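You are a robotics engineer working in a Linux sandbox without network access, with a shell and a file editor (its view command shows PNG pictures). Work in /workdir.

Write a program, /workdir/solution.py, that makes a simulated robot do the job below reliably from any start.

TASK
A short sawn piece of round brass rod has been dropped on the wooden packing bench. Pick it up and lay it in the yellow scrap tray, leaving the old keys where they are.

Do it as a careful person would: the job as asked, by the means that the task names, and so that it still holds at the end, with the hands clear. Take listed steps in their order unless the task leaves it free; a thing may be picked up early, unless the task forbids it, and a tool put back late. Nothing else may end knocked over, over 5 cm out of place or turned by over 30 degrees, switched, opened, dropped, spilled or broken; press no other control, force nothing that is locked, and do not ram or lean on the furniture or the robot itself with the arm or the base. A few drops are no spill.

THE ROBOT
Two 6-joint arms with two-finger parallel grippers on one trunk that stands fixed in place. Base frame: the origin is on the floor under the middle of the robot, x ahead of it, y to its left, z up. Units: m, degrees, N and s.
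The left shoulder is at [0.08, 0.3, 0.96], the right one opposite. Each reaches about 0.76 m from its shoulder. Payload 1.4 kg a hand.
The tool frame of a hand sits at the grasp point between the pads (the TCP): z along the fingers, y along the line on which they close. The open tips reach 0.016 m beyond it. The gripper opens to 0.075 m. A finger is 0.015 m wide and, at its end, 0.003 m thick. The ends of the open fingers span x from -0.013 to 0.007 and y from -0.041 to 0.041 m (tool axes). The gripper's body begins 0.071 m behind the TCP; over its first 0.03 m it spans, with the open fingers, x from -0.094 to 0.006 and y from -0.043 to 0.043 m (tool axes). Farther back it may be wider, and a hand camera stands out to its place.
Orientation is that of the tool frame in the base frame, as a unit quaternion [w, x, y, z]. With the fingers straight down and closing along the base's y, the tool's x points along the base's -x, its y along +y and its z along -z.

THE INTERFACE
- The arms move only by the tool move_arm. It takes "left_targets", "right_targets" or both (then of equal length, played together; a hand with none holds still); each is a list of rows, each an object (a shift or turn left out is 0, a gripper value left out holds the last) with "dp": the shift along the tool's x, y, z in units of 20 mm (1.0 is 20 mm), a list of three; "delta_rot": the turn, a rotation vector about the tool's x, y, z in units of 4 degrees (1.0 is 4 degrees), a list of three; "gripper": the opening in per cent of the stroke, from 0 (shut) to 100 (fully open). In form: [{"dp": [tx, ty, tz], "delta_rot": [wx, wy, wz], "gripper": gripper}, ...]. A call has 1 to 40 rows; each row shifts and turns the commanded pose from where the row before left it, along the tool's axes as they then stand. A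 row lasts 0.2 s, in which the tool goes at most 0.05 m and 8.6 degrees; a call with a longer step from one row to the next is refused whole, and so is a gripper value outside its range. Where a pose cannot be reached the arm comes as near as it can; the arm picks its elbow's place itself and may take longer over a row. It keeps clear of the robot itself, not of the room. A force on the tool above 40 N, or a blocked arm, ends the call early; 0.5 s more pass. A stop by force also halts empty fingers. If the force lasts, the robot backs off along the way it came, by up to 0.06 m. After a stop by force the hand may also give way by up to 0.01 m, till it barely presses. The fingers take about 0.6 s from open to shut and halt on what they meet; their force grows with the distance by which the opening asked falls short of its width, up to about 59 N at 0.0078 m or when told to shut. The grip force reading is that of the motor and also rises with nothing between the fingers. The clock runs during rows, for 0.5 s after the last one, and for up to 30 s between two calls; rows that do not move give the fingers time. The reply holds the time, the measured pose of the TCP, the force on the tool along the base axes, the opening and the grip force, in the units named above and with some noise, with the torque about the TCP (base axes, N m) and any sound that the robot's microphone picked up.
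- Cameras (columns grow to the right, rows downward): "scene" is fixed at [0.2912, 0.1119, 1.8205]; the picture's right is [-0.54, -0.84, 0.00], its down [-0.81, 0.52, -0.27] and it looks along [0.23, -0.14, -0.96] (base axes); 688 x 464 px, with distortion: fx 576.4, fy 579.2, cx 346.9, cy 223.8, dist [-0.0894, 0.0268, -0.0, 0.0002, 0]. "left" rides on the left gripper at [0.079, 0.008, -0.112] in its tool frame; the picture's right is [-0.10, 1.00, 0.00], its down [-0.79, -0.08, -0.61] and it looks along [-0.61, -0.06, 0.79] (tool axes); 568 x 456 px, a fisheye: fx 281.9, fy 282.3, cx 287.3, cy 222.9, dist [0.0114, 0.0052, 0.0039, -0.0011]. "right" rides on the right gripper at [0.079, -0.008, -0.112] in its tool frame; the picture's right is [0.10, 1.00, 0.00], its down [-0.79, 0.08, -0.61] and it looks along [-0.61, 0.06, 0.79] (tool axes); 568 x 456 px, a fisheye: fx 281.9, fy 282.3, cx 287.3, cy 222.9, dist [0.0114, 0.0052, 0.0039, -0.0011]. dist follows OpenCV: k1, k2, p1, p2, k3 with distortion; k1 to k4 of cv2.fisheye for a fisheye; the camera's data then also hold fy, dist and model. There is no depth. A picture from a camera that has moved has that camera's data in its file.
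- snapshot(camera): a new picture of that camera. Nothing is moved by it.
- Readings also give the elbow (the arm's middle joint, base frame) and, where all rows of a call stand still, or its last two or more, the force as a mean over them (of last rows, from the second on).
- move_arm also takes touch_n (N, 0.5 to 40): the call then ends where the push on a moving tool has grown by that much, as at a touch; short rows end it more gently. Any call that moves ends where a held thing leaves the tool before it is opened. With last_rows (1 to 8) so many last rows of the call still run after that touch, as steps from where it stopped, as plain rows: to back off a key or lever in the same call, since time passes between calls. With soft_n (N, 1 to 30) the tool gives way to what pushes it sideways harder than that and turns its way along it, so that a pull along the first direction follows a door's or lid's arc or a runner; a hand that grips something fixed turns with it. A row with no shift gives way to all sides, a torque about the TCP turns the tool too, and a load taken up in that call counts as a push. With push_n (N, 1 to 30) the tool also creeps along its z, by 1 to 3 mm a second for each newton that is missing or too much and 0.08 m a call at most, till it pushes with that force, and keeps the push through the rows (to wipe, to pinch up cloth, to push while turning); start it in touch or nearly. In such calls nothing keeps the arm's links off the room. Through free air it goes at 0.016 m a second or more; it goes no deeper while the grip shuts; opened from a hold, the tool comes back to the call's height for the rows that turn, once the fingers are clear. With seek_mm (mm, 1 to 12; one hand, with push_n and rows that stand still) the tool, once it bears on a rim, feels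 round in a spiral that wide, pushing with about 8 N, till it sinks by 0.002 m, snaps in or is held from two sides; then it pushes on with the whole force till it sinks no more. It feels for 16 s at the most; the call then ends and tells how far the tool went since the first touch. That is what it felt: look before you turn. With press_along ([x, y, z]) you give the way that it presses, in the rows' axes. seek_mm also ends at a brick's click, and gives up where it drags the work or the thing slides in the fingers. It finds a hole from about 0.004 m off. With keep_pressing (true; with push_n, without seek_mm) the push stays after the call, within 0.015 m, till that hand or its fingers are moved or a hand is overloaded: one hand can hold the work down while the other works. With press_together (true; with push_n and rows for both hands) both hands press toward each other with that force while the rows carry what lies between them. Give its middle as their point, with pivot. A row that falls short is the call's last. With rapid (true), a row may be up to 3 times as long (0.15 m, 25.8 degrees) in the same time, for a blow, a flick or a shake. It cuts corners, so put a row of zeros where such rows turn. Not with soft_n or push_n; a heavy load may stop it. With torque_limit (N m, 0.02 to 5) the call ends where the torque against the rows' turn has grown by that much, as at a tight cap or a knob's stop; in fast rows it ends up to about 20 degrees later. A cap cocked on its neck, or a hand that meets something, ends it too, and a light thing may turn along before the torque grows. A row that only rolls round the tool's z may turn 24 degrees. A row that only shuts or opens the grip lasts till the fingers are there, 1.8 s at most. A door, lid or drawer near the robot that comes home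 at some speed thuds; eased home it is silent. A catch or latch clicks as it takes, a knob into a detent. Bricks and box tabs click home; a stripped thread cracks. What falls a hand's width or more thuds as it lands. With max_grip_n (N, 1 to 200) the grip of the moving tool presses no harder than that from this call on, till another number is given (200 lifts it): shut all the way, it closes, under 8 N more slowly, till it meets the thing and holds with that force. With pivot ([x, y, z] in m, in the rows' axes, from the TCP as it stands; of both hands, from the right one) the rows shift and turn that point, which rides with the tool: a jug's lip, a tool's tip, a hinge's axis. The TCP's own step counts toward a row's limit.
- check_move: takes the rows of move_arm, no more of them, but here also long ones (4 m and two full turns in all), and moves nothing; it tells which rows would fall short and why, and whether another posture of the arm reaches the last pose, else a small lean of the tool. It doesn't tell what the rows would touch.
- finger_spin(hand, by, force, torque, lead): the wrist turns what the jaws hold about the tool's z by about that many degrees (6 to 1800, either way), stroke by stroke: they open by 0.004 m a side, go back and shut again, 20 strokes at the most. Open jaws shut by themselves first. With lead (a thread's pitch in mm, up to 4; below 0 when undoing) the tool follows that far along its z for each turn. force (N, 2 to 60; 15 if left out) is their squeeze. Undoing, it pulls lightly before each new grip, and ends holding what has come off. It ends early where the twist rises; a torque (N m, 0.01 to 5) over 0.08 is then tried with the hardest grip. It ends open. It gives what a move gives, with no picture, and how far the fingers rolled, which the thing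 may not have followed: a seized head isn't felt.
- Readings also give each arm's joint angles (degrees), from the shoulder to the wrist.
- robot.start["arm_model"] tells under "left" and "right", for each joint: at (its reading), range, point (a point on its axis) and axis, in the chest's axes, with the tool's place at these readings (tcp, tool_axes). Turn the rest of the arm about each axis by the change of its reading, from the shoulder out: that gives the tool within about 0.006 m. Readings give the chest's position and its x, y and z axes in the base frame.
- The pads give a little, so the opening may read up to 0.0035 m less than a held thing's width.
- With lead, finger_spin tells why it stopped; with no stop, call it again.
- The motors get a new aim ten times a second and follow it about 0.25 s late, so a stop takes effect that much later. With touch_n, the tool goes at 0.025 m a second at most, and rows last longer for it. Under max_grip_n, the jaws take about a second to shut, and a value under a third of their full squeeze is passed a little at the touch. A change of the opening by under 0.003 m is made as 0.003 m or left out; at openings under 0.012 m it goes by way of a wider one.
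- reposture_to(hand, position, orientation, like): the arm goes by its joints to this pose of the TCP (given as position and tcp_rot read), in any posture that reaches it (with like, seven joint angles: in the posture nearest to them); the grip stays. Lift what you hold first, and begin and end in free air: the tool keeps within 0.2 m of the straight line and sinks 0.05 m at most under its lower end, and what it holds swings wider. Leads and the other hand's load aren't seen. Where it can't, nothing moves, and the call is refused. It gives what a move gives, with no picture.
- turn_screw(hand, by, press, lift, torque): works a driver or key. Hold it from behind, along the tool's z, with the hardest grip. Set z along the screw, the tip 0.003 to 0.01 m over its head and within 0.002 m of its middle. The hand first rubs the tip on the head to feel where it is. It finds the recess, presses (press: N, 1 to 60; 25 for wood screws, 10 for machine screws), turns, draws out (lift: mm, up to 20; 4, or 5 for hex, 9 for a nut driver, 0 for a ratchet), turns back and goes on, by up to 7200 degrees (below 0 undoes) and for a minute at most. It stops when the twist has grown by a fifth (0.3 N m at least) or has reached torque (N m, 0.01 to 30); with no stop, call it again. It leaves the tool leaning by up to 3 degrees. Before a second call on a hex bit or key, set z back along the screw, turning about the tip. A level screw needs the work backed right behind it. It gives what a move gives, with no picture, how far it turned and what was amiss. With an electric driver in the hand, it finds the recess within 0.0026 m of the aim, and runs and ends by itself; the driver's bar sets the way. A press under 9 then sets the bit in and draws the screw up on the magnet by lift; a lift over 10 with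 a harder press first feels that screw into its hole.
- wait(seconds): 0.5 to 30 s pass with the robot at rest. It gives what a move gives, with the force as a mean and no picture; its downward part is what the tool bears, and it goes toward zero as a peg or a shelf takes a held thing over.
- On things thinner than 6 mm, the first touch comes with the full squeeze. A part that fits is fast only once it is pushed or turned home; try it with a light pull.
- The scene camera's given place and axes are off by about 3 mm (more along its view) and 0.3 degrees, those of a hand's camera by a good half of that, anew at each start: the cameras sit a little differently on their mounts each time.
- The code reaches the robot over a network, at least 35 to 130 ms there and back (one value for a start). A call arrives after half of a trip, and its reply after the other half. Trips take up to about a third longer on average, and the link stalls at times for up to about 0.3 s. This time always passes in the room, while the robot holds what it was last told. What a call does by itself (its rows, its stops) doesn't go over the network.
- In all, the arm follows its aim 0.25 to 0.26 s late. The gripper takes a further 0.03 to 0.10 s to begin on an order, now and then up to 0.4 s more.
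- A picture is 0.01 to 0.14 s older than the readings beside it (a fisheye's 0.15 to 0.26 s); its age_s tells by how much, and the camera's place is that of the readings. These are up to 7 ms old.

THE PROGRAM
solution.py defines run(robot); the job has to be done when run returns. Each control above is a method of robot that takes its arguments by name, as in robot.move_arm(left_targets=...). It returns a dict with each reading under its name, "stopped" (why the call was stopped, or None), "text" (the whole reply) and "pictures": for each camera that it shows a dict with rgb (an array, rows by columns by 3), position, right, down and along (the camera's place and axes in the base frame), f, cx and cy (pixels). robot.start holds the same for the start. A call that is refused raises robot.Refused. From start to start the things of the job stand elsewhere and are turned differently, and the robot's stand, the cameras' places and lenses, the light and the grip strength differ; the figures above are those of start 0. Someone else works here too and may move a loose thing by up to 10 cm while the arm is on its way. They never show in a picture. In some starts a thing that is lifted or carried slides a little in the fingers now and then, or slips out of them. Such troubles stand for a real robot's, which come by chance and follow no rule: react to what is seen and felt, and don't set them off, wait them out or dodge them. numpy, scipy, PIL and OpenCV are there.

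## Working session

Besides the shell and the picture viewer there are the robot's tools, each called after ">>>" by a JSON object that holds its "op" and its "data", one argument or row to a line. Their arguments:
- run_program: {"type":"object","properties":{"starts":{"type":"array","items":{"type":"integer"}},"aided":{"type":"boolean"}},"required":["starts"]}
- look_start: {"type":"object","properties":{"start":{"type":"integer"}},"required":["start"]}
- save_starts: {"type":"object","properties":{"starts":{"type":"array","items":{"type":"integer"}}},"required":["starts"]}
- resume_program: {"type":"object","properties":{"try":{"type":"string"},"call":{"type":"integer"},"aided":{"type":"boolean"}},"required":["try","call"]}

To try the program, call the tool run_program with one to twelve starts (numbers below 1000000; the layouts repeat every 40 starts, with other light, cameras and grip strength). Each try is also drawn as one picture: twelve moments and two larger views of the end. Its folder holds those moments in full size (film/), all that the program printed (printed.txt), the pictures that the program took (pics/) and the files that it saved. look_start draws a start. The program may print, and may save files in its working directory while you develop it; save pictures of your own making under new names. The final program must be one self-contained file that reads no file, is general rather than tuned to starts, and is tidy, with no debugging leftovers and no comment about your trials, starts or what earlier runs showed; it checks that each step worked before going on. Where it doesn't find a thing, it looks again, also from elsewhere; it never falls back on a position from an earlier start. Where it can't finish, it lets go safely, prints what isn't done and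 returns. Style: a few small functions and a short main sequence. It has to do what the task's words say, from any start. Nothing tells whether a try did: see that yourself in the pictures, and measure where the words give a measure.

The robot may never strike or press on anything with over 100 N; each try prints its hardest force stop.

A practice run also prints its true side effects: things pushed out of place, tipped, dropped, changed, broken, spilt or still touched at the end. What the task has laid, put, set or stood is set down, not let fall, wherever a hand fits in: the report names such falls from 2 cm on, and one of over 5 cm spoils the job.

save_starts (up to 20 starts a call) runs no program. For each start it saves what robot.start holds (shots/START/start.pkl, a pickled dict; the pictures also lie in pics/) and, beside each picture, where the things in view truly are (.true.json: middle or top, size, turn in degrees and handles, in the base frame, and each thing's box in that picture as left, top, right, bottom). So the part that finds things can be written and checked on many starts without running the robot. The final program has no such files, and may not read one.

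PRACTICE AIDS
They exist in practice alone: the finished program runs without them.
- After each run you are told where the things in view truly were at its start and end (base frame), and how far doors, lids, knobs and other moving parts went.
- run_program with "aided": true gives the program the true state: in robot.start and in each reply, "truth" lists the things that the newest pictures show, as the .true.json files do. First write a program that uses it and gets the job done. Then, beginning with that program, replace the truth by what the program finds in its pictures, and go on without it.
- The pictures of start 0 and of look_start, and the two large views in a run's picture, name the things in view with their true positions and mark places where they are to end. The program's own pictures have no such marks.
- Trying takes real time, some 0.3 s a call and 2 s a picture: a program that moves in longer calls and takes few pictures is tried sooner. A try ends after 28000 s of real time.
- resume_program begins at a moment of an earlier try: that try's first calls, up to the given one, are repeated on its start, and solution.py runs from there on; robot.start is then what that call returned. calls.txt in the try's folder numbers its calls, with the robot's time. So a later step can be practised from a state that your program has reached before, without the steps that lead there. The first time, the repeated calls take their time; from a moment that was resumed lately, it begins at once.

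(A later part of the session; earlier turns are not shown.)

>>> {"op": "run_program", "data": {
  "starts": [1450,1451,1453,1454,1458,1464,1465,1466,1471,1476,1477,1479],
  "aided": true
}}

```text
start 1450: the program ran to its end; ended at 87 s after 51 calls; force stops 0; side effects: none; picture: runs/031_start1450/film.png
truly, at the start (base frame, m): plug follower middle [0.586, 0.167, 0.886], turned -170.0 degrees; brass scrap tray top [0.554, -0.116, 0.883], turned -144.0 degrees; brass scrap tray middle [0.554, -0.116, 0.895], turned -144.0 degrees; polishing cloth middle [0.6, 0.501, 0.881], its own corners [[0.448, 0.577, 0.881], [0.449, 0.573, 0.883], [0.749, 0.573, 0.883], [0.749, 0.574, 0.881]], 52% lying open; shop rag middle [0.652, -0.501, 0.881], its own corners [[0.5, -0.385, 0.881], [0.533, -0.643, 0.881], [0.794, -0.613, 0.881], [0.762, -0.356, 0.883]], 100% lying open; old key middle [0.77, -0.299, 0.881], turned -76.0 degrees; old key middle [0.77, 0.366, 0.881], turned -100.0 degrees; old key middle [0.82, -0.279, 0.881], turned -65.0 degrees; old key middle [0.82, 0.386, 0.881], turned -108.0 degrees
truly, at the end (base frame, m): plug follower middle [0.562, -0.113, 0.889], turned -146.0 degrees; brass scrap tray top [0.554, -0.116, 0.883], turned -144.0 degrees; brass scrap tray middle [0.554, -0.116, 0.895], turned -144.0 degrees; polishing cloth middle [0.6, 0.501, 0.881], its own corners [[0.448, 0.577, 0.881], [0.449, 0.573, 0.883], [0.749, 0.573, 0.883], [0.749, 0.574, 0.881]], 52% lying open; shop rag middle [0.652, -0.501, 0.881], its own corners [[0.5, -0.385, 0.881], [0.533, -0.643, 0.881], [0.794, -0.613, 0.881], [0.762, -0.356, 0.883]], 100% lying open
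Done: the rod lies in the yellow tray.

start 1451: the program ran to its end; ended at 87 s after 50 calls; force stops 0; side effects: none; picture: runs/031_start1451/film.png
truly, at the start (base frame, m): plug follower middle [0.518, 0.107, 0.886], turned 148.0 degrees; brass scrap tray top [0.574, -0.144, 0.883], turned 152.0 degrees; brass scrap tray middle [0.574, -0.144, 0.895], turned 152.0 degrees; shop rag middle [0.652, -0.451, 0.881], its own corners [[0.5, -0.335, 0.881], [0.533, -0.593, 0.881], [0.794, -0.563, 0.881], [0.762, -0.306, 0.883]], 100% lying open; old key middle [0.707, 0.331, 0.881], turned -100.0 degrees; polishing cloth middle [0.6, 0.551, 0.881], its own corners [[0.448, 0.627, 0.881], [0.449, 0.623, 0.883], [0.749, 0.623, 0.883], [0.749, 0.624, 0.881]], 52% lying open; old key middle [0.757, 0.351, 0.881], turned -108.0 degrees; old key middle [0.77, -0.249, 0.881], turned -76.0 degrees; old key middle [0.82, -0.229, 0.881], turned -65.0 degrees
truly, at the end (base frame, m): plug follower middle [0.575, -0.134, 0.889], turned 151.0 degrees; brass scrap tray top [0.574, -0.144, 0.883], turned 152.0 degrees; brass scrap tray middle [0.574, -0.144, 0.895], turned 152.0 degrees; shop rag middle [0.652, -0.451, 0.881], its own corners [[0.5, -0.335, 0.881], [0.533, -0.593, 0.881], [0.794, -0.563, 0.881], [0.762, -0.306, 0.883]], 100% lying open; polishing cloth middle [0.6, 0.551, 0.881], its own corners [[0.448, 0.627, 0.881], [0.449, 0.623, 0.883], [0.749, 0.623, 0.883], [0.749, 0.624, 0.881]], 52% lying open; old key middle [0.707, 0.331, 0.881], turned -100.0 degrees
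Done: the rod lies in the yellow tray.

start 1453: the program ran to its end; ended at 144 s after 80 calls; force stops 0; side effects: none; picture: runs/031_start1453/film.png
truly, at the start (base frame, m): plug follower middle [0.743, 0.163, 0.886], turned -169.0 degrees; brass scrap tray top [0.646, -0.083, 0.883], turned -16.0 degrees; shop rag middle [0.702, -0.401, 0.881], its own corners [[0.55, -0.285, 0.881], [0.583, -0.543, 0.881], [0.844, -0.513, 0.881], [0.812, -0.256, 0.883]], 100% lying open; brass scrap tray middle [0.646, -0.083, 0.895], turned -16.0 degrees; polishing cloth middle [0.65, 0.601, 0.881], its own corners [[0.498, 0.677, 0.881], [0.499, 0.673, 0.883], [0.799, 0.673, 0.883], [0.799, 0.674, 0.881]], 52% lying open; old key middle [0.82, -0.199, 0.881], turned -76.0 degrees
truly, at the end (base frame, m): plug follower middle [0.648, -0.073, 0.889], turned 163.0 degrees; brass scrap tray top [0.646, -0.088, 0.883], turned -16.0 degrees; brass scrap tray middle [0.646, -0.088, 0.895], turned -16.0 degrees; shop rag middle [0.702, -0.401, 0.881], its own corners [[0.55, -0.285, 0.881], [0.583, -0.543, 0.881], [0.844, -0.513, 0.881], [0.812, -0.256, 0.883]], 100% lying open
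Setback: the right hand missed the rod or caught something else with it.
Done: the rod lies in the yellow tray.

start 1454: the program ran to its end; ended at 94 s after 51 calls; force stops 0; side effects: none; picture: runs/031_start1454/film.png
truly, at the start (base frame, m): plug follower middle [0.614, 0.21, 0.886], turned -151.0 degrees; brass scrap tray top [0.648, -0.063, 0.883], turned 87.0 degrees; shop rag middle [0.652, -0.401, 0.881], its own corners [[0.5, -0.285, 0.881], [0.533, -0.543, 0.881], [0.794, -0.513, 0.881], [0.762, -0.256, 0.883]], 100% lying open; brass scrap tray middle [0.648, -0.063, 0.895], turned 87.0 degrees; polishing cloth middle [0.6, 0.601, 0.881], its own corners [[0.448, 0.677, 0.881], [0.449, 0.673, 0.883], [0.749, 0.673, 0.883], [0.749, 0.674, 0.881]], 52% lying open; old key middle [0.77, -0.199, 0.881], turned -76.0 degrees; old key middle [0.82, -0.179, 0.881], turned -65.0 degrees
truly, at the end (base frame, m): plug follower middle [0.664, -0.067, 0.889], turned -93.0 degrees; brass scrap tray top [0.655, -0.059, 0.883], turned 88.0 degrees; shop rag middle [0.652, -0.401, 0.881], its own corners [[0.5, -0.285, 0.881], [0.533, -0.543, 0.881], [0.794, -0.513, 0.881], [0.762, -0.256, 0.883]], 100% lying open; brass scrap tray middle [0.655, -0.059, 0.895], turned 88.0 degrees; polishing cloth middle [0.6, 0.601, 0.881], its own corners [[0.448, 0.677, 0.881], [0.449, 0.673, 0.883], [0.749, 0.673, 0.883], [0.749, 0.674, 0.881]], 52% lying open
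Done: the rod lies in the yellow tray.

start 1458: the program ran to its end; ended at 87 s after 49 calls; force stops 0; side effects: none; picture: runs/031_start1458/film.png
truly, at the start (base frame, m): plug follower middle [0.654, 0.113, 0.886], turned -159.0 degrees; brass scrap tray top [0.651, -0.093, 0.883], turned 116.0 degrees; shop rag middle [0.652, -0.451, 0.881], its own corners [[0.5, -0.335, 0.881], [0.533, -0.593, 0.881], [0.794, -0.563, 0.881], [0.762, -0.306, 0.883]], 100% lying open; brass scrap tray middle [0.651, -0.093, 0.895], turned 116.0 degrees; polishing cloth middle [0.6, 0.551, 0.881], its own corners [[0.448, 0.627, 0.881], [0.449, 0.623, 0.883], [0.749, 0.623, 0.883], [0.749, 0.624, 0.881]], 52% lying open; old key middle [0.77, -0.249, 0.881], turned -76.0 degrees; old key middle [0.82, -0.229, 0.881], turned -65.0 degrees
truly, at the end (base frame, m): plug follower middle [0.646, -0.084, 0.889], turned -152.0 degrees; brass scrap tray top [0.653, -0.093, 0.883], turned 116.0 degrees; shop rag middle [0.652, -0.451, 0.881], its own corners [[0.5, -0.335, 0.881], [0.533, -0.593, 0.881], [0.794, -0.563, 0.881], [0.762, -0.306, 0.883]], 100% lying open; polishing cloth middle [0.6, 0.551, 0.881], its own corners [[0.448, 0.627, 0.881], [0.449, 0.623, 0.883], [0.749, 0.623, 0.883], [0.749, 0.624, 0.881]], 52% lying open; brass scrap tray middle [0.653, -0.093, 0.895], turned 116.0 degrees
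Done: the rod lies in the yellow tray.

start 1464: the program ran to its end; ended at 91 s after 50 calls; force stops 0; side effects: none; picture: runs/031_start1464/film.png
truly, at the start (base frame, m): plug follower middle [0.586, 0.24, 0.886], turned -63.0 degrees; brass scrap tray top [0.636, -0.063, 0.883], turned 23.0 degrees; shop rag middle [0.652, -0.451, 0.881], its own corners [[0.5, -0.335, 0.881], [0.533, -0.593, 0.881], [0.794, -0.563, 0.881], [0.762, -0.306, 0.883]], 100% lying open; polishing cloth middle [0.6, 0.551, 0.881], its own corners [[0.448, 0.627, 0.881], [0.449, 0.623, 0.883], [0.749, 0.623, 0.883], [0.749, 0.624, 0.881]], 52% lying open; brass scrap tray middle [0.636, -0.063, 0.895], turned 23.0 degrees; old key middle [0.77, -0.249, 0.881], turned -76.0 degrees; old key middle [0.77, 0.38, 0.881], turned -100.0 degrees; old key middle [0.82, -0.229, 0.881], turned -65.0 degrees; old key middle [0.82, 0.4, 0.881], turned -108.0 degrees
truly, at the end (base frame, m): plug follower middle [0.633, -0.05, 0.889], turned 28.0 degrees; brass scrap tray top [0.643, -0.058, 0.883], turned 23.0 degrees; shop rag middle [0.652, -0.451, 0.881], its own corners [[0.5, -0.335, 0.881], [0.533, -0.593, 0.881], [0.794, -0.563, 0.881], [0.762, -0.306, 0.883]], 100% lying open; polishing cloth middle [0.6, 0.551, 0.881], its own corners [[0.448, 0.627, 0.881], [0.449, 0.623, 0.883], [0.749, 0.623, 0.883], [0.749, 0.624, 0.881]], 52% lying open; brass scrap tray middle [0.643, -0.058, 0.895], turned 23.0 degrees
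Done: the rod lies in the yellow tray.

start 1465: the program ran to its end; ended at 75 s after 42 calls; force stops 0; side effects: none; picture: runs/031_start1465/film.png
truly, at the start (base frame, m): plug follower middle [0.633, 0.135, 0.886], turned -21.0 degrees; brass scrap tray top [0.568, -0.082, 0.883], turned 48.0 degrees; brass scrap tray middle [0.568, -0.082, 0.895], turned 48.0 degrees; shop rag middle [0.702, -0.451, 0.881], its own corners [[0.55, -0.335, 0.881], [0.583, -0.593, 0.881], [0.844, -0.563, 0.881], [0.812, -0.306, 0.883]], 100% lying open; polishing cloth middle [0.65, 0.551, 0.881], its own corners [[0.498, 0.627, 0.881], [0.499, 0.623, 0.883], [0.799, 0.623, 0.883], [0.799, 0.624, 0.881]], 52% lying open; old key middle [0.82, -0.249, 0.881], turned -76.0 degrees; old key middle [0.82, 0.417, 0.881], turned -100.0 degrees
truly, at the end (base frame, m): plug follower middle [0.575, -0.086, 0.889], turned 35.0 degrees; brass scrap tray top [0.564, -0.078, 0.883], turned 47.0 degrees; brass scrap tray middle [0.564, -0.078, 0.895], turned 47.0 degrees; shop rag middle [0.702, -0.451, 0.881], its own corners [[0.55, -0.335, 0.881], [0.583, -0.593, 0.881], [0.844, -0.563, 0.881], [0.812, -0.306, 0.883]], 100% lying open; polishing cloth middle [0.65, 0.551, 0.881], its own corners [[0.498, 0.627, 0.881], [0.499, 0.623, 0.883], [0.799, 0.623, 0.883], [0.799, 0.624, 0.881]], 52% lying open
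Setback: the left hand missed the rod or caught something else with it.
Done: the rod lies in the yellow tray.

start 1466: the program ran to its end; ended at 142 s after 77 calls; force stops 0; side effects: none; picture: runs/031_start1466/film.png
truly, at the start (base frame, m): plug follower middle [0.508, 0.261, 0.886], turned -153.0 degrees; brass scrap tray top [0.585, -0.075, 0.883], turned 62.0 degrees; brass scrap tray middle [0.585, -0.075, 0.895], turned 62.0 degrees; shop rag middle [0.652, -0.451, 0.881], its own corners [[0.5, -0.335, 0.881], [0.533, -0.593, 0.881], [0.794, -0.563, 0.881], [0.762, -0.306, 0.883]], 100% lying open; old key middle [0.707, 0.331, 0.881], turned -100.0 degrees; polishing cloth middle [0.6, 0.551, 0.881], its own corners [[0.448, 0.627, 0.881], [0.449, 0.623, 0.883], [0.749, 0.623, 0.883], [0.749, 0.624, 0.881]], 52% lying open; old key middle [0.757, 0.351, 0.881], turned -108.0 degrees; old key middle [0.77, -0.249, 0.881], turned -76.0 degrees; old key middle [0.82, -0.229, 0.881], turned -65.0 degrees
truly, at the end (base frame, m): plug follower middle [0.587, -0.074, 0.889], turned -118.0 degrees; brass scrap tray top [0.585, -0.075, 0.883], turned 62.0 degrees; brass scrap tray middle [0.585, -0.075, 0.895], turned 62.0 degrees; shop rag middle [0.652, -0.451, 0.881], its own corners [[0.5, -0.335, 0.881], [0.533, -0.593, 0.881], [0.794, -0.563, 0.881], [0.762, -0.306, 0.883]], 100% lying open; polishing cloth middle [0.6, 0.551, 0.881], its own corners [[0.448, 0.627, 0.881], [0.449, 0.623, 0.883], [0.749, 0.623, 0.883], [0.749, 0.624, 0.881]], 52% lying open; old key middle [0.707, 0.331, 0.881], turned -100.0 degrees
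Setback: a move of the right arm ended early (stopped in row 7 (right hand): the held thing left the tool; the commanded pose is now the measured one).
Setback: a move of the right arm ended early (stopped in row 7 (right hand): the held thing left the tool; the commanded pose is now the measured one).
Done: the rod lies in the yellow tray.

start 1471: the program ran to its end; ended at 221 s after 128 calls; force stops 0; side effects: none; picture: runs/031_start1471/film.png
truly, at the start (base frame, m): plug follower middle [0.646, 0.083, 0.886], turned 75.0 degrees; brass scrap tray top [0.621, -0.147, 0.883], turned 74.0 degrees; brass scrap tray middle [0.621, -0.147, 0.895], turned 74.0 degrees; shop rag middle [0.702, -0.451, 0.881], its own corners [[0.55, -0.335, 0.881], [0.583, -0.593, 0.881], [0.844, -0.563, 0.881], [0.812, -0.306, 0.883]], 100% lying open; polishing cloth middle [0.65, 0.551, 0.881], its own corners [[0.498, 0.627, 0.881], [0.499, 0.623, 0.883], [0.799, 0.623, 0.883], [0.799, 0.624, 0.881]], 52% lying open; old key middle [0.82, -0.249, 0.881], turned -76.0 degrees
truly, at the end (base frame, m): plug follower middle [0.633, -0.141, 0.889], turned -124.0 degrees; brass scrap tray top [0.623, -0.145, 0.883], turned 75.0 degrees; brass scrap tray middle [0.623, -0.145, 0.895], turned 75.0 degrees; shop rag middle [0.702, -0.451, 0.881], its own corners [[0.55, -0.335, 0.881], [0.583, -0.593, 0.881], [0.844, -0.563, 0.881], [0.812, -0.306, 0.883]], 100% lying open; polishing cloth middle [0.65, 0.551, 0.881], its own corners [[0.498, 0.627, 0.881], [0.499, 0.623, 0.883], [0.799, 0.623, 0.883], [0.799, 0.624, 0.881]], 52% lying open
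Setback: a move of the left arm ended early (stopped in row 8 (left hand): the held thing left the tool; the commanded pose is now the measured one).
Setback: the left hand missed the rod or caught something else with it.
Setback: a move of the left arm ended early (stopped in row 8 (left hand): the held thing left the tool; the commanded pose is now the measured one).
Setback: a move of the left arm ended early (stopped in row 8 (left hand): the held thing left the tool; the commanded pose is now the measured one).
Setback: a move of the left arm ended early (stopped in row 8 (left hand): the held thing left the tool; the commanded pose is now the measured one).
Done: the rod lies in the yellow tray.

start 1476: the program ran to its end; ended at 115 s after 62 calls; force stops 0; side effects: none; picture: runs/031_start1476/film.png
truly, at the start (base frame, m): plug follower middle [0.6, 0.134, 0.886], turned -133.0 degrees; brass scrap tray top [0.675, -0.068, 0.883], turned -99.0 degrees; shop rag middle [0.652, -0.451, 0.881], its own corners [[0.5, -0.335, 0.881], [0.533, -0.593, 0.881], [0.794, -0.563, 0.881], [0.762, -0.306, 0.883]], 100% lying open; old key middle [0.705, 0.331, 0.881], turned -100.0 degrees; polishing cloth middle [0.6, 0.551, 0.881], its own corners [[0.448, 0.627, 0.881], [0.449, 0.623, 0.883], [0.749, 0.623, 0.883], [0.749, 0.624, 0.881]], 52% lying open; brass scrap tray middle [0.675, -0.068, 0.895], turned -99.0 degrees; old key middle [0.755, 0.351, 0.881], turned -108.0 degrees; old key middle [0.77, -0.249, 0.881], turned -76.0 degrees; old key middle [0.82, -0.229, 0.881], turned -65.0 degrees
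truly, at the end (base frame, m): plug follower middle [0.69, -0.079, 0.889], turned -101.0 degrees; brass scrap tray top [0.683, -0.064, 0.883], turned -99.0 degrees; shop rag middle [0.652, -0.451, 0.881], its own corners [[0.5, -0.335, 0.881], [0.533, -0.593, 0.881], [0.794, -0.563, 0.881], [0.762, -0.306, 0.883]], 100% lying open; polishing cloth middle [0.6, 0.551, 0.881], its own corners [[0.448, 0.627, 0.881], [0.449, 0.623, 0.883], [0.749, 0.623, 0.883], [0.749, 0.624, 0.881]], 52% lying open; old key middle [0.705, 0.331, 0.881], turned -100.0 degrees; brass scrap tray middle [0.683, -0.064, 0.895], turned -99.0 degrees
Setback: the right hand missed the rod or caught something else with it.
Done: the rod lies in the yellow tray.

start 1477: the program ran to its end; ended at 79 s after 44 calls; force stops 0; side effects: none; picture: runs/031_start1477/film.png
truly, at the start (base frame, m): plug follower middle [0.631, 0.102, 0.886], turned -126.0 degrees; brass scrap tray top [0.711, -0.111, 0.883], turned -164.0 degrees; polishing cloth middle [0.6, 0.501, 0.881], its own corners [[0.448, 0.577, 0.881], [0.449, 0.573, 0.883], [0.749, 0.573, 0.883], [0.749, 0.574, 0.881]], 52% lying open; shop rag middle [0.652, -0.501, 0.881], its own corners [[0.5, -0.385, 0.881], [0.533, -0.643, 0.881], [0.794, -0.613, 0.881], [0.762, -0.356, 0.883]], 100% lying open; brass scrap tray middle [0.711, -0.111, 0.895], turned -164.0 degrees; old key middle [0.77, -0.299, 0.881], turned -76.0 degrees; old key middle [0.77, 0.24, 0.881], turned -100.0 degrees; old key middle [0.82, -0.279, 0.881], turned -65.0 degrees; old key middle [0.82, 0.26, 0.881], turned -108.0 degrees
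truly, at the end (base frame, m): plug follower middle [0.703, -0.118, 0.889], turned -167.0 degrees; brass scrap tray top [0.711, -0.111, 0.883], turned -164.0 degrees; polishing cloth middle [0.6, 0.501, 0.881], its own corners [[0.448, 0.577, 0.881], [0.449, 0.573, 0.883], [0.749, 0.573, 0.883], [0.749, 0.574, 0.881]], 52% lying open; shop rag middle [0.652, -0.501, 0.881], its own corners [[0.5, -0.385, 0.881], [0.533, -0.643, 0.881], [0.794, -0.613, 0.881], [0.762, -0.356, 0.883]], 100% lying open; brass scrap tray middle [0.711, -0.111, 0.895], turned -164.0 degrees
Setback: the left hand missed the rod or caught something else with it.
Done: the rod lies in the yellow tray.

start 1479: the program ran to its end; ended at 86 s after 51 calls; force stops 0; side effects: none; picture: runs/031_start1479/film.png
truly, at the start (base frame, m): plug follower middle [0.665, 0.056, 0.886], turned 50.0 degrees; brass scrap tray top [0.571, -0.096, 0.883], turned 55.0 degrees; brass scrap tray middle [0.571, -0.096, 0.895], turned 55.0 degrees; polishing cloth middle [0.6, 0.501, 0.881], its own corners [[0.448, 0.577, 0.881], [0.449, 0.573, 0.883], [0.749, 0.573, 0.883], [0.749, 0.574, 0.881]], 52% lying open; old key middle [0.702, 0.281, 0.881], turned -100.0 degrees; shop rag middle [0.652, -0.501, 0.881], its own corners [[0.5, -0.385, 0.881], [0.533, -0.643, 0.881], [0.794, -0.613, 0.881], [0.762, -0.356, 0.883]], 100% lying open; old key middle [0.752, 0.301, 0.881], turned -108.0 degrees; old key middle [0.77, -0.299, 0.881], turned -76.0 degrees; old key middle [0.82, -0.279, 0.881], turned -65.0 degrees
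truly, at the end (base frame, m): plug follower middle [0.569, -0.089, 0.889], turned 64.0 degrees; brass scrap tray top [0.571, -0.096, 0.883], turned 55.0 degrees; brass scrap tray middle [0.571, -0.096, 0.895], turned 55.0 degrees; polishing cloth middle [0.6, 0.501, 0.881], its own corners [[0.448, 0.577, 0.881], [0.449, 0.573, 0.883], [0.749, 0.573, 0.883], [0.749, 0.574, 0.881]], 52% lying open; old key middle [0.702, 0.281, 0.881], turned -100.0 degrees; shop rag middle [0.652, -0.501, 0.881], its own corners [[0.5, -0.385, 0.881], [0.533, -0.643, 0.881], [0.794, -0.613, 0.881], [0.762, -0.356, 0.883]], 100% lying open; old key middle [0.752, 0.301, 0.881], turned -108.0 degrees
Done: the rod lies in the yellow tray.
```

```bash
cd /workdir && ls runs | tail -15 && grep -v "travel\.\|sink\." runs/031_start1471/log.txt | cut -c1-190 | head -120
```

```text
028_start2015
029_start2013
030_start2013
031_start1450
031_start1451
031_start1453
031_start1454
031_start1458
031_start1464
031_start1465
031_start1466
031_start1471
031_start1476
031_start1477
031_start1479
      snap 0 scene  ROD [0.646, 0.083, 0.886] y75.0 t0
   survey Thing(xy=array([0.645, 0.089]), heading=75, score=np.float32(0.12103143)) Thing(xy=array([ 0.62 , -0.142]), heading=75, score=0)
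   grip left 7.8 [  0.6416   0.0985   0.8978 -59.8336  40.       8.    ] 0 0.07
      snap 1 left  ROD [0.646, 0.083, 0.886] y75.0 t0
   sideways [-0.0004 -0.0003  0.      0.      0.      0.    ] 0.142048 [  0.6416   0.0985   0.9026 -59.8336  40.       8.    ]
      snap 2 scene  ROD [0.646, 0.083, 0.886] y75.0 t0
  17.8 l pick_up.0.5      [0.6234, 0.1054, 0.9547] e[-1.  1.  7.] F[-3.  1.  1.] w0.0700 g0  ROD [0.646, 0.083, 0.886] y75.0 t0
  26.2 l shut.3.4         [0.6494, 0.0954, 0.8972] e[ 8. -3. 25.] F[-4.  2.  3.] w0.0112 g50  ROD [0.663, 0.08, 0.886] y122.0 t1
  28.2 l lift.1.3         [0.6202, 0.1093, 0.9485] e[-2. -5. -9.] F[ 1. -0. -3.] w0.0000 g39 stopped in row 8 (left hand): the held thing left the tool; the commanded pose is now the measure
Setback: a move of the left arm ended early (stopped in row 8 (left hand): the held thing left the tool; the commanded pose is now the measured one).
      snap 3 scene  ROD [0.642, 0.086, 0.886] y122.0 t0
   survey Thing(xy=array([0.6412, 0.0911]), heading=120, score=np.float32(0.14837794)) Thing(xy=array([ 0.62 , -0.144]), heading=75, score=0)
   grip left 1.0 [  0.6351   0.0984   0.8973 -44.7728  40.       4.    ] 0 0.07
      snap 4 left  ROD [0.642, 0.086, 0.886] y122.0 t0
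   sideways [0.0013 0.0012 0.     0.     0.     0.    ] 0.097384416 [  0.6351   0.0984   0.8997 -44.7728  40.       4.    ]
      snap 5 scene  ROD [0.642, 0.086, 0.886] y122.0 t0
  45.3 l pick_up.0.5      [0.628, 0.1035, 0.9503] e[-2.  2.  6.] F[-4.  1.  0.] w0.0700 g0  ROD [0.648, 0.093, 0.886] y122.0 t0
  53.4 l shut.2.7         [0.6302, 0.092, 0.8927] e[-6. -8. 21.] F[-4.  1.  7.] w0.0000 g39  ROD [0.704, 0.152, 0.886] y122.0 t0
  54.3 l let_go.0.8       [0.6352, 0.0967, 0.8939] e[-1. -3.  7.] F[-4.  1.  1.] w0.0000 g39  ROD [0.704, 0.152, 0.886] y122.0 t0
  55.5 l let_go.1.1       [0.6365, 0.0975, 0.8944] e[ 0. -2.  8.] F[-3.  0. -0.] w0.0170 g1  ROD [0.704, 0.152, 0.886] y122.0 t0
Setback: the left hand missed the rod or caught something else with it.
      snap 6 scene  ROD [0.704, 0.152, 0.886] y122.0 t0
   survey Thing(xy=array([0.7035, 0.1562]), heading=120, score=np.float32(0.1548903)) Thing(xy=array([ 0.622, -0.144]), heading=75, score=0)
   grip left 6.7 [  0.6948   0.1763   0.8987 -52.5931  40.      20.    ] 0.01 0.07
      snap 7 left  ROD [0.704, 0.152, 0.886] y122.0 t0
   sideways [0.0036 0.0034 0.     0.     0.     0.    ] 0.08779588 [  0.6948   0.1763   0.9106 -52.5931  40.      20.    ]
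      snap 8 scene  ROD [0.704, 0.152, 0.886] y122.0 t0
  72.1 l pick_up.0.3      [0.673, 0.182, 0.9602] e[-4. -2.  5.] F[-5.  1. -0.] w0.0697 g0  ROD [0.704, 0.152, 0.886] y122.0 t0
  79.5 l shut.2.9         [0.7041, 0.1769, 0.8967] e[ 6. -3. 22.] F[1. 0. 3.] w0.0112 g50  ROD [0.725, 0.16, 0.887] y128.0 t3
  82.1 l lift.1.3         [0.6766, 0.1884, 0.9437] e[ -1.  -3. -13.] F[-0. -0.  0.] w0.0000 g34 stopped in row 8 (left hand): the held thing left the tool; the commanded pose is now the meas
Setback: a move of the left arm ended early (stopped in row 8 (left hand): the held thing left the tool; the commanded pose is now the measured one).
      snap 9 scene  ROD [0.701, 0.163, 0.886] y128.0 t0
   survey Thing(xy=array([0.7003, 0.1676]), heading=125, score=np.float32(0.15342718)) Thing(xy=array([ 0.62 , -0.142]), heading=75, score=0)
   grip left 5.1 [  0.6907   0.1871   0.8987 -51.6861  40.      20.    ] 0.01 0.07
      snap 10 left  ROD [0.701, 0.163, 0.886] y128.0 t0
   sideways [0.0027 0.0025 0.     0.     0.     0.    ] 0.12849584 [  0.6907   0.1871   0.9106 -51.6861  40.      20.    ]
      snap 11 scene  ROD [0.701, 0.163, 0.886] y128.0 t0
  98.6 l pick_up.0.3      [0.6769, 0.1949, 0.9614] e[-2. -1.  6.] F[-12.   2.  -3.] w0.0704 g0  ROD [0.701, 0.163, 0.886] y128.0 t0
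 105.9 l shut.2.9         [0.7039, 0.1909, 0.8966] e[ 7. -2. 22.] F[-5. -0.  2.] w0.0112 g50  ROD [0.724, 0.174, 0.887] y129.0 t3
 107.9 l lift.1.1         [0.6782, 0.2017, 0.9476] e[-1. -2. -9.] F[-0. -0. -2.] w0.0000 g34 stopped in row 8 (left hand): the held thing left the tool; the commanded pose is now the measure
Setback: a move of the left arm ended early (stopped in row 8 (left hand): the held thing left the tool; the commanded pose is now the measured one).
      snap 12 scene  ROD [0.713, 0.186, 0.886] y127.0 t89
   survey Thing(xy=array([0.7128, 0.1903]), heading=125, score=np.float32(0.15121843)) Thing(xy=array([ 0.622, -0.144]), heading=75, score=0)
   grip left 6.9 [  0.697    0.2179   0.8987 -49.5372  40.      20.    ] 0.02 0.07
      snap 13 left  ROD [0.713, 0.186, 0.886] y127.0 t89
   sideways [0.0017 0.0017 0.     0.     0.     0.    ] 0.11412097 [  0.697    0.2179   0.9106 -49.5372  40.      20.    ]
      snap 14 scene  ROD [0.713, 0.186, 0.886] y127.0 t89
 124.1 l pick_up.0.3      [0.6799, 0.2199, 0.9587] e[-3. -2.  3.] F[-8.  0. -2.] w0.0697 g0  ROD [0.713, 0.186, 0.886] y127.0 t89
 131.7 l shut.3.4         [0.7077, 0.2158, 0.8961] e[ 9. -4. 21.] F[-13.   1.  -0.] w0.0119 g49  ROD [0.733, 0.198, 0.888] y132.0 t69
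 134.4 l lift.1.3         [0.6784, 0.2272, 0.952] e[-5. -2. -4.] F[ 8. -2.  3.] w0.0119 g48  ROD [0.702, 0.206, 0.939] y132.0 t73
   lay 9.511921611351983 [  0.5894   0.0154   0.8984  14.7449  40.     -15.    ] felt -0.0025528715994408424 rod [0.6088 0.0205] Thing(xy=array([ 0.622, -0.144]), heading=75, score=0)
 136.7 l hover.45.3       [0.6478, 0.1489, 0.9489] e[ 58. 134.  -7.] F[ 7. -2.  2.] w0.0000 g38 stopped in row 8 (left hand): the held thing left the tool; the commanded pose is now the meas
Setback: a move of the left arm ended early (stopped in row 8 (left hand): the held thing left the tool; the commanded pose is now the measured one).
      snap 15 scene  ROD [0.664, 0.146, 0.886] y172.0 t91
   survey Thing(xy=array([0.664 , 0.1517]), heading=170, score=np.float32(0.12808998)) Thing(xy=array([ 0.62 , -0.144]), heading=75, score=0)
   grip left 0.3 [  0.6552   0.1538   0.8968 -13.7956  40.       0.    ] 0 0.07
      snap 16 left  ROD [0.664, 0.146, 0.886] y172.0 t91
   sideways [-0.0022 -0.0065  0.      0.      0.      0.    ] 0.11104105 [  0.6552   0.1538   0.8968 -13.7956  40.       0.    ]
      snap 17 scene  ROD [0.664, 0.146, 0.886] y172.0 t91
 152.7 l pick_up.0.8      [0.6514, 0.1526, 0.952] e[ 0.  5. 10.] F[-0.  1.  2.] w0.0697 g0  ROD [0.664, 0.146, 0.886] y172.0 t91
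 160.5 l shut.2.4         [0.6591, 0.1552, 0.894] e[ 6.  8. 20.] F[-6.  2.  3.] w0.0112 g51  ROD [0.669, 0.158, 0.886] y165.0 t91
 163.3 l lift.0.4         [0.6462, 0.1605, 0.9537] e[-2.  3. -0.] F[ 3. -1.  1.] w0.0112 g50  ROD [0.654, 0.159, 0.945] y165.0 t92
   lay 9.20110487783745 [  0.6088   0.0205   0.8984  14.7449  40.     -15.    ] felt -0.0027562243577093914 rod [0.6088 0.0205] Thing(xy=array([ 0.62 , -0.144]), heading=75, score=0)
 165.7 l hover.0.7        [0.6066, 0.025, 0.9523] e[ 0.  3. -3.] F[ 3. -1.  1.] w0.0112 g51  ROD [0.615, 0.027, 0.941] y-168.0 t107
 166.5 l hover.1.0        [0.6076, 0.0238, 0.9328] e[-1.  3. -3.] F[-4.  2.  0.] w0.0112 g50  ROD [0.616, 0.026, 0.921] y-168.0 t106
      snap 18 scene  ROD [0.616, 0.026, 0.921] y-168.0 t106
   tray Thing(xy=array([ 0.62 , -0.144]), heading=75, score=0) 0.9505807161331177
   height 0.0021709926161325166
 173.1 l let_go.2.2       [0.6159, 0.0199, 0.8987] e[ 7. -1.  7.] F[-4.  3.  0.] w0.0112 g50  ROD [0.626, 0.022, 0.888] y-168.0 t108
 174.3 l let_go.3.1       [0.6173, 0.0167, 0.9012] e[ 9. -4.  9.] F[-9.  6. -2.] w0.0282 g0  ROD [0.626, 0.02, 0.886] y-167.0 t91
 176.8 l lift.0.5         [0.603, 0.0258, 0.9586] e[-1.  3. -3.] F[-7.  4. -3.] w0.0282 g0  ROD [0.626, 0.02, 0.886] y-167.0 t91
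      snap 19 scene  ROD [0.626, 0.02, 0.886] y-167.0 t91
   survey Thing(xy=array([0.6256, 0.0254]), heading=15, score=np.float32(0.13636483)) Thing(xy=array([ 0.622, -0.144]), heading=75, score=0)
   grip right 3.4 [ 0.6167  0.0191  0.8968 29.9096 45.     -4.    ] 0 0.07
      snap 20 right  ROD [0.626, 0.02, 0.886] y-167.0 t91
   sideways [ 0.0053 -0.0084  0.      0.      0.      0.    ] 0.13302602 [ 0.6167  0.0191  0.8993 29.9096 45.     -4.    ]
      snap 21 scene  ROD [0.626, 0.02, 0.886] y-167.0 t91
 193.0 r pick_up.0.5      [0.6079, 0.0099, 0.9455] e[-5.  4.  1.] F[-2. -1.  2.] w0.0700 g0  ROD [0.626, 0.02, 0.886] y-167.0 t91
 200.4 r shut.2.7         [0.622, 0.0203, 0.8874] e[-0. 10. 21.] F[-5. -3.  3.] w0.0116 g50  ROD [0.625, 0.029, 0.887] y-148.0 t89
 203.2 r lift.1.8         [0.6097, 0.0001, 0.9395] e[-7.  3. -8.] F[-4. -1. -0.] w0.0116 g51  ROD [0.611, 0.008, 0.936] y-149.0 t90
   lay 2.21921239288845 [ 0.6258 -0.155   0.8963 55.     45.      0.    ] felt -0.009416769032777772 rod [ 0.6258 -0.155 ] Thing(xy=array([ 0.622, -0.144]), heading=75, score=0)
 205.8 r hover.1.8        [0.623, -0.1536, 0.9321] e[ -3.   1. -15.] F[ 2.  1. -1.] w0.0116 g50  ROD [0.624, -0.146, 0.929] y-125.0 t87
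 206.6 r hover.2.1        [0.6222, -0.1537, 0.9132] e[ -4.   1. -14.] F[ 3. -0.  1.] w0.0116 g50  ROD [0.623, -0.146, 0.911] y-125.0 t87
      snap 22 scene  ROD [0.623, -0.146, 0.911] y-125.0 t87
   tray Thing(xy=array([ 0.62 , -0.142]), heading=75, score=0) 0.397488164948333
   height 0.0022533130654871503
 212.7 r let_go.2.9       [0.6322, -0.1489, 0.8899] e[6. 6. 7.] F[-4.  0. -0.] w0.0116 g49  ROD [0.634, -0.141, 0.89] y-124.0 t90 TRAY [0.623, -0.146] y75.0
 213.8 r let_go.2.7       [0.6319, -0.1491, 0.8902] e[6. 6. 7.] F[-3.  1.  1.] w0.0286 g0  ROD [0.633, -0.141, 0.889] y-124.0 t90 TRAY [0.623, -0.145] y75.0
 216.2 r lift.0.8         [0.624, -0.1515, 0.9473] e[-2.  3. -3.] F[ 4. -0.  2.] w0.0286 g0  ROD [0.633, -0.141, 0.889] y-124.0 t90
      snap 23 scene  ROD [0.633, -0.141, 0.889] y-124.0 t90
   survey Thing(xy=array([ 0.6292, -0.1357]), heading=55, score=np.float32(0.09003442)) Thing(xy=array([ 0.624, -0.142]), heading=75, score=0)
Done: the rod lies in the yellow tray.
```

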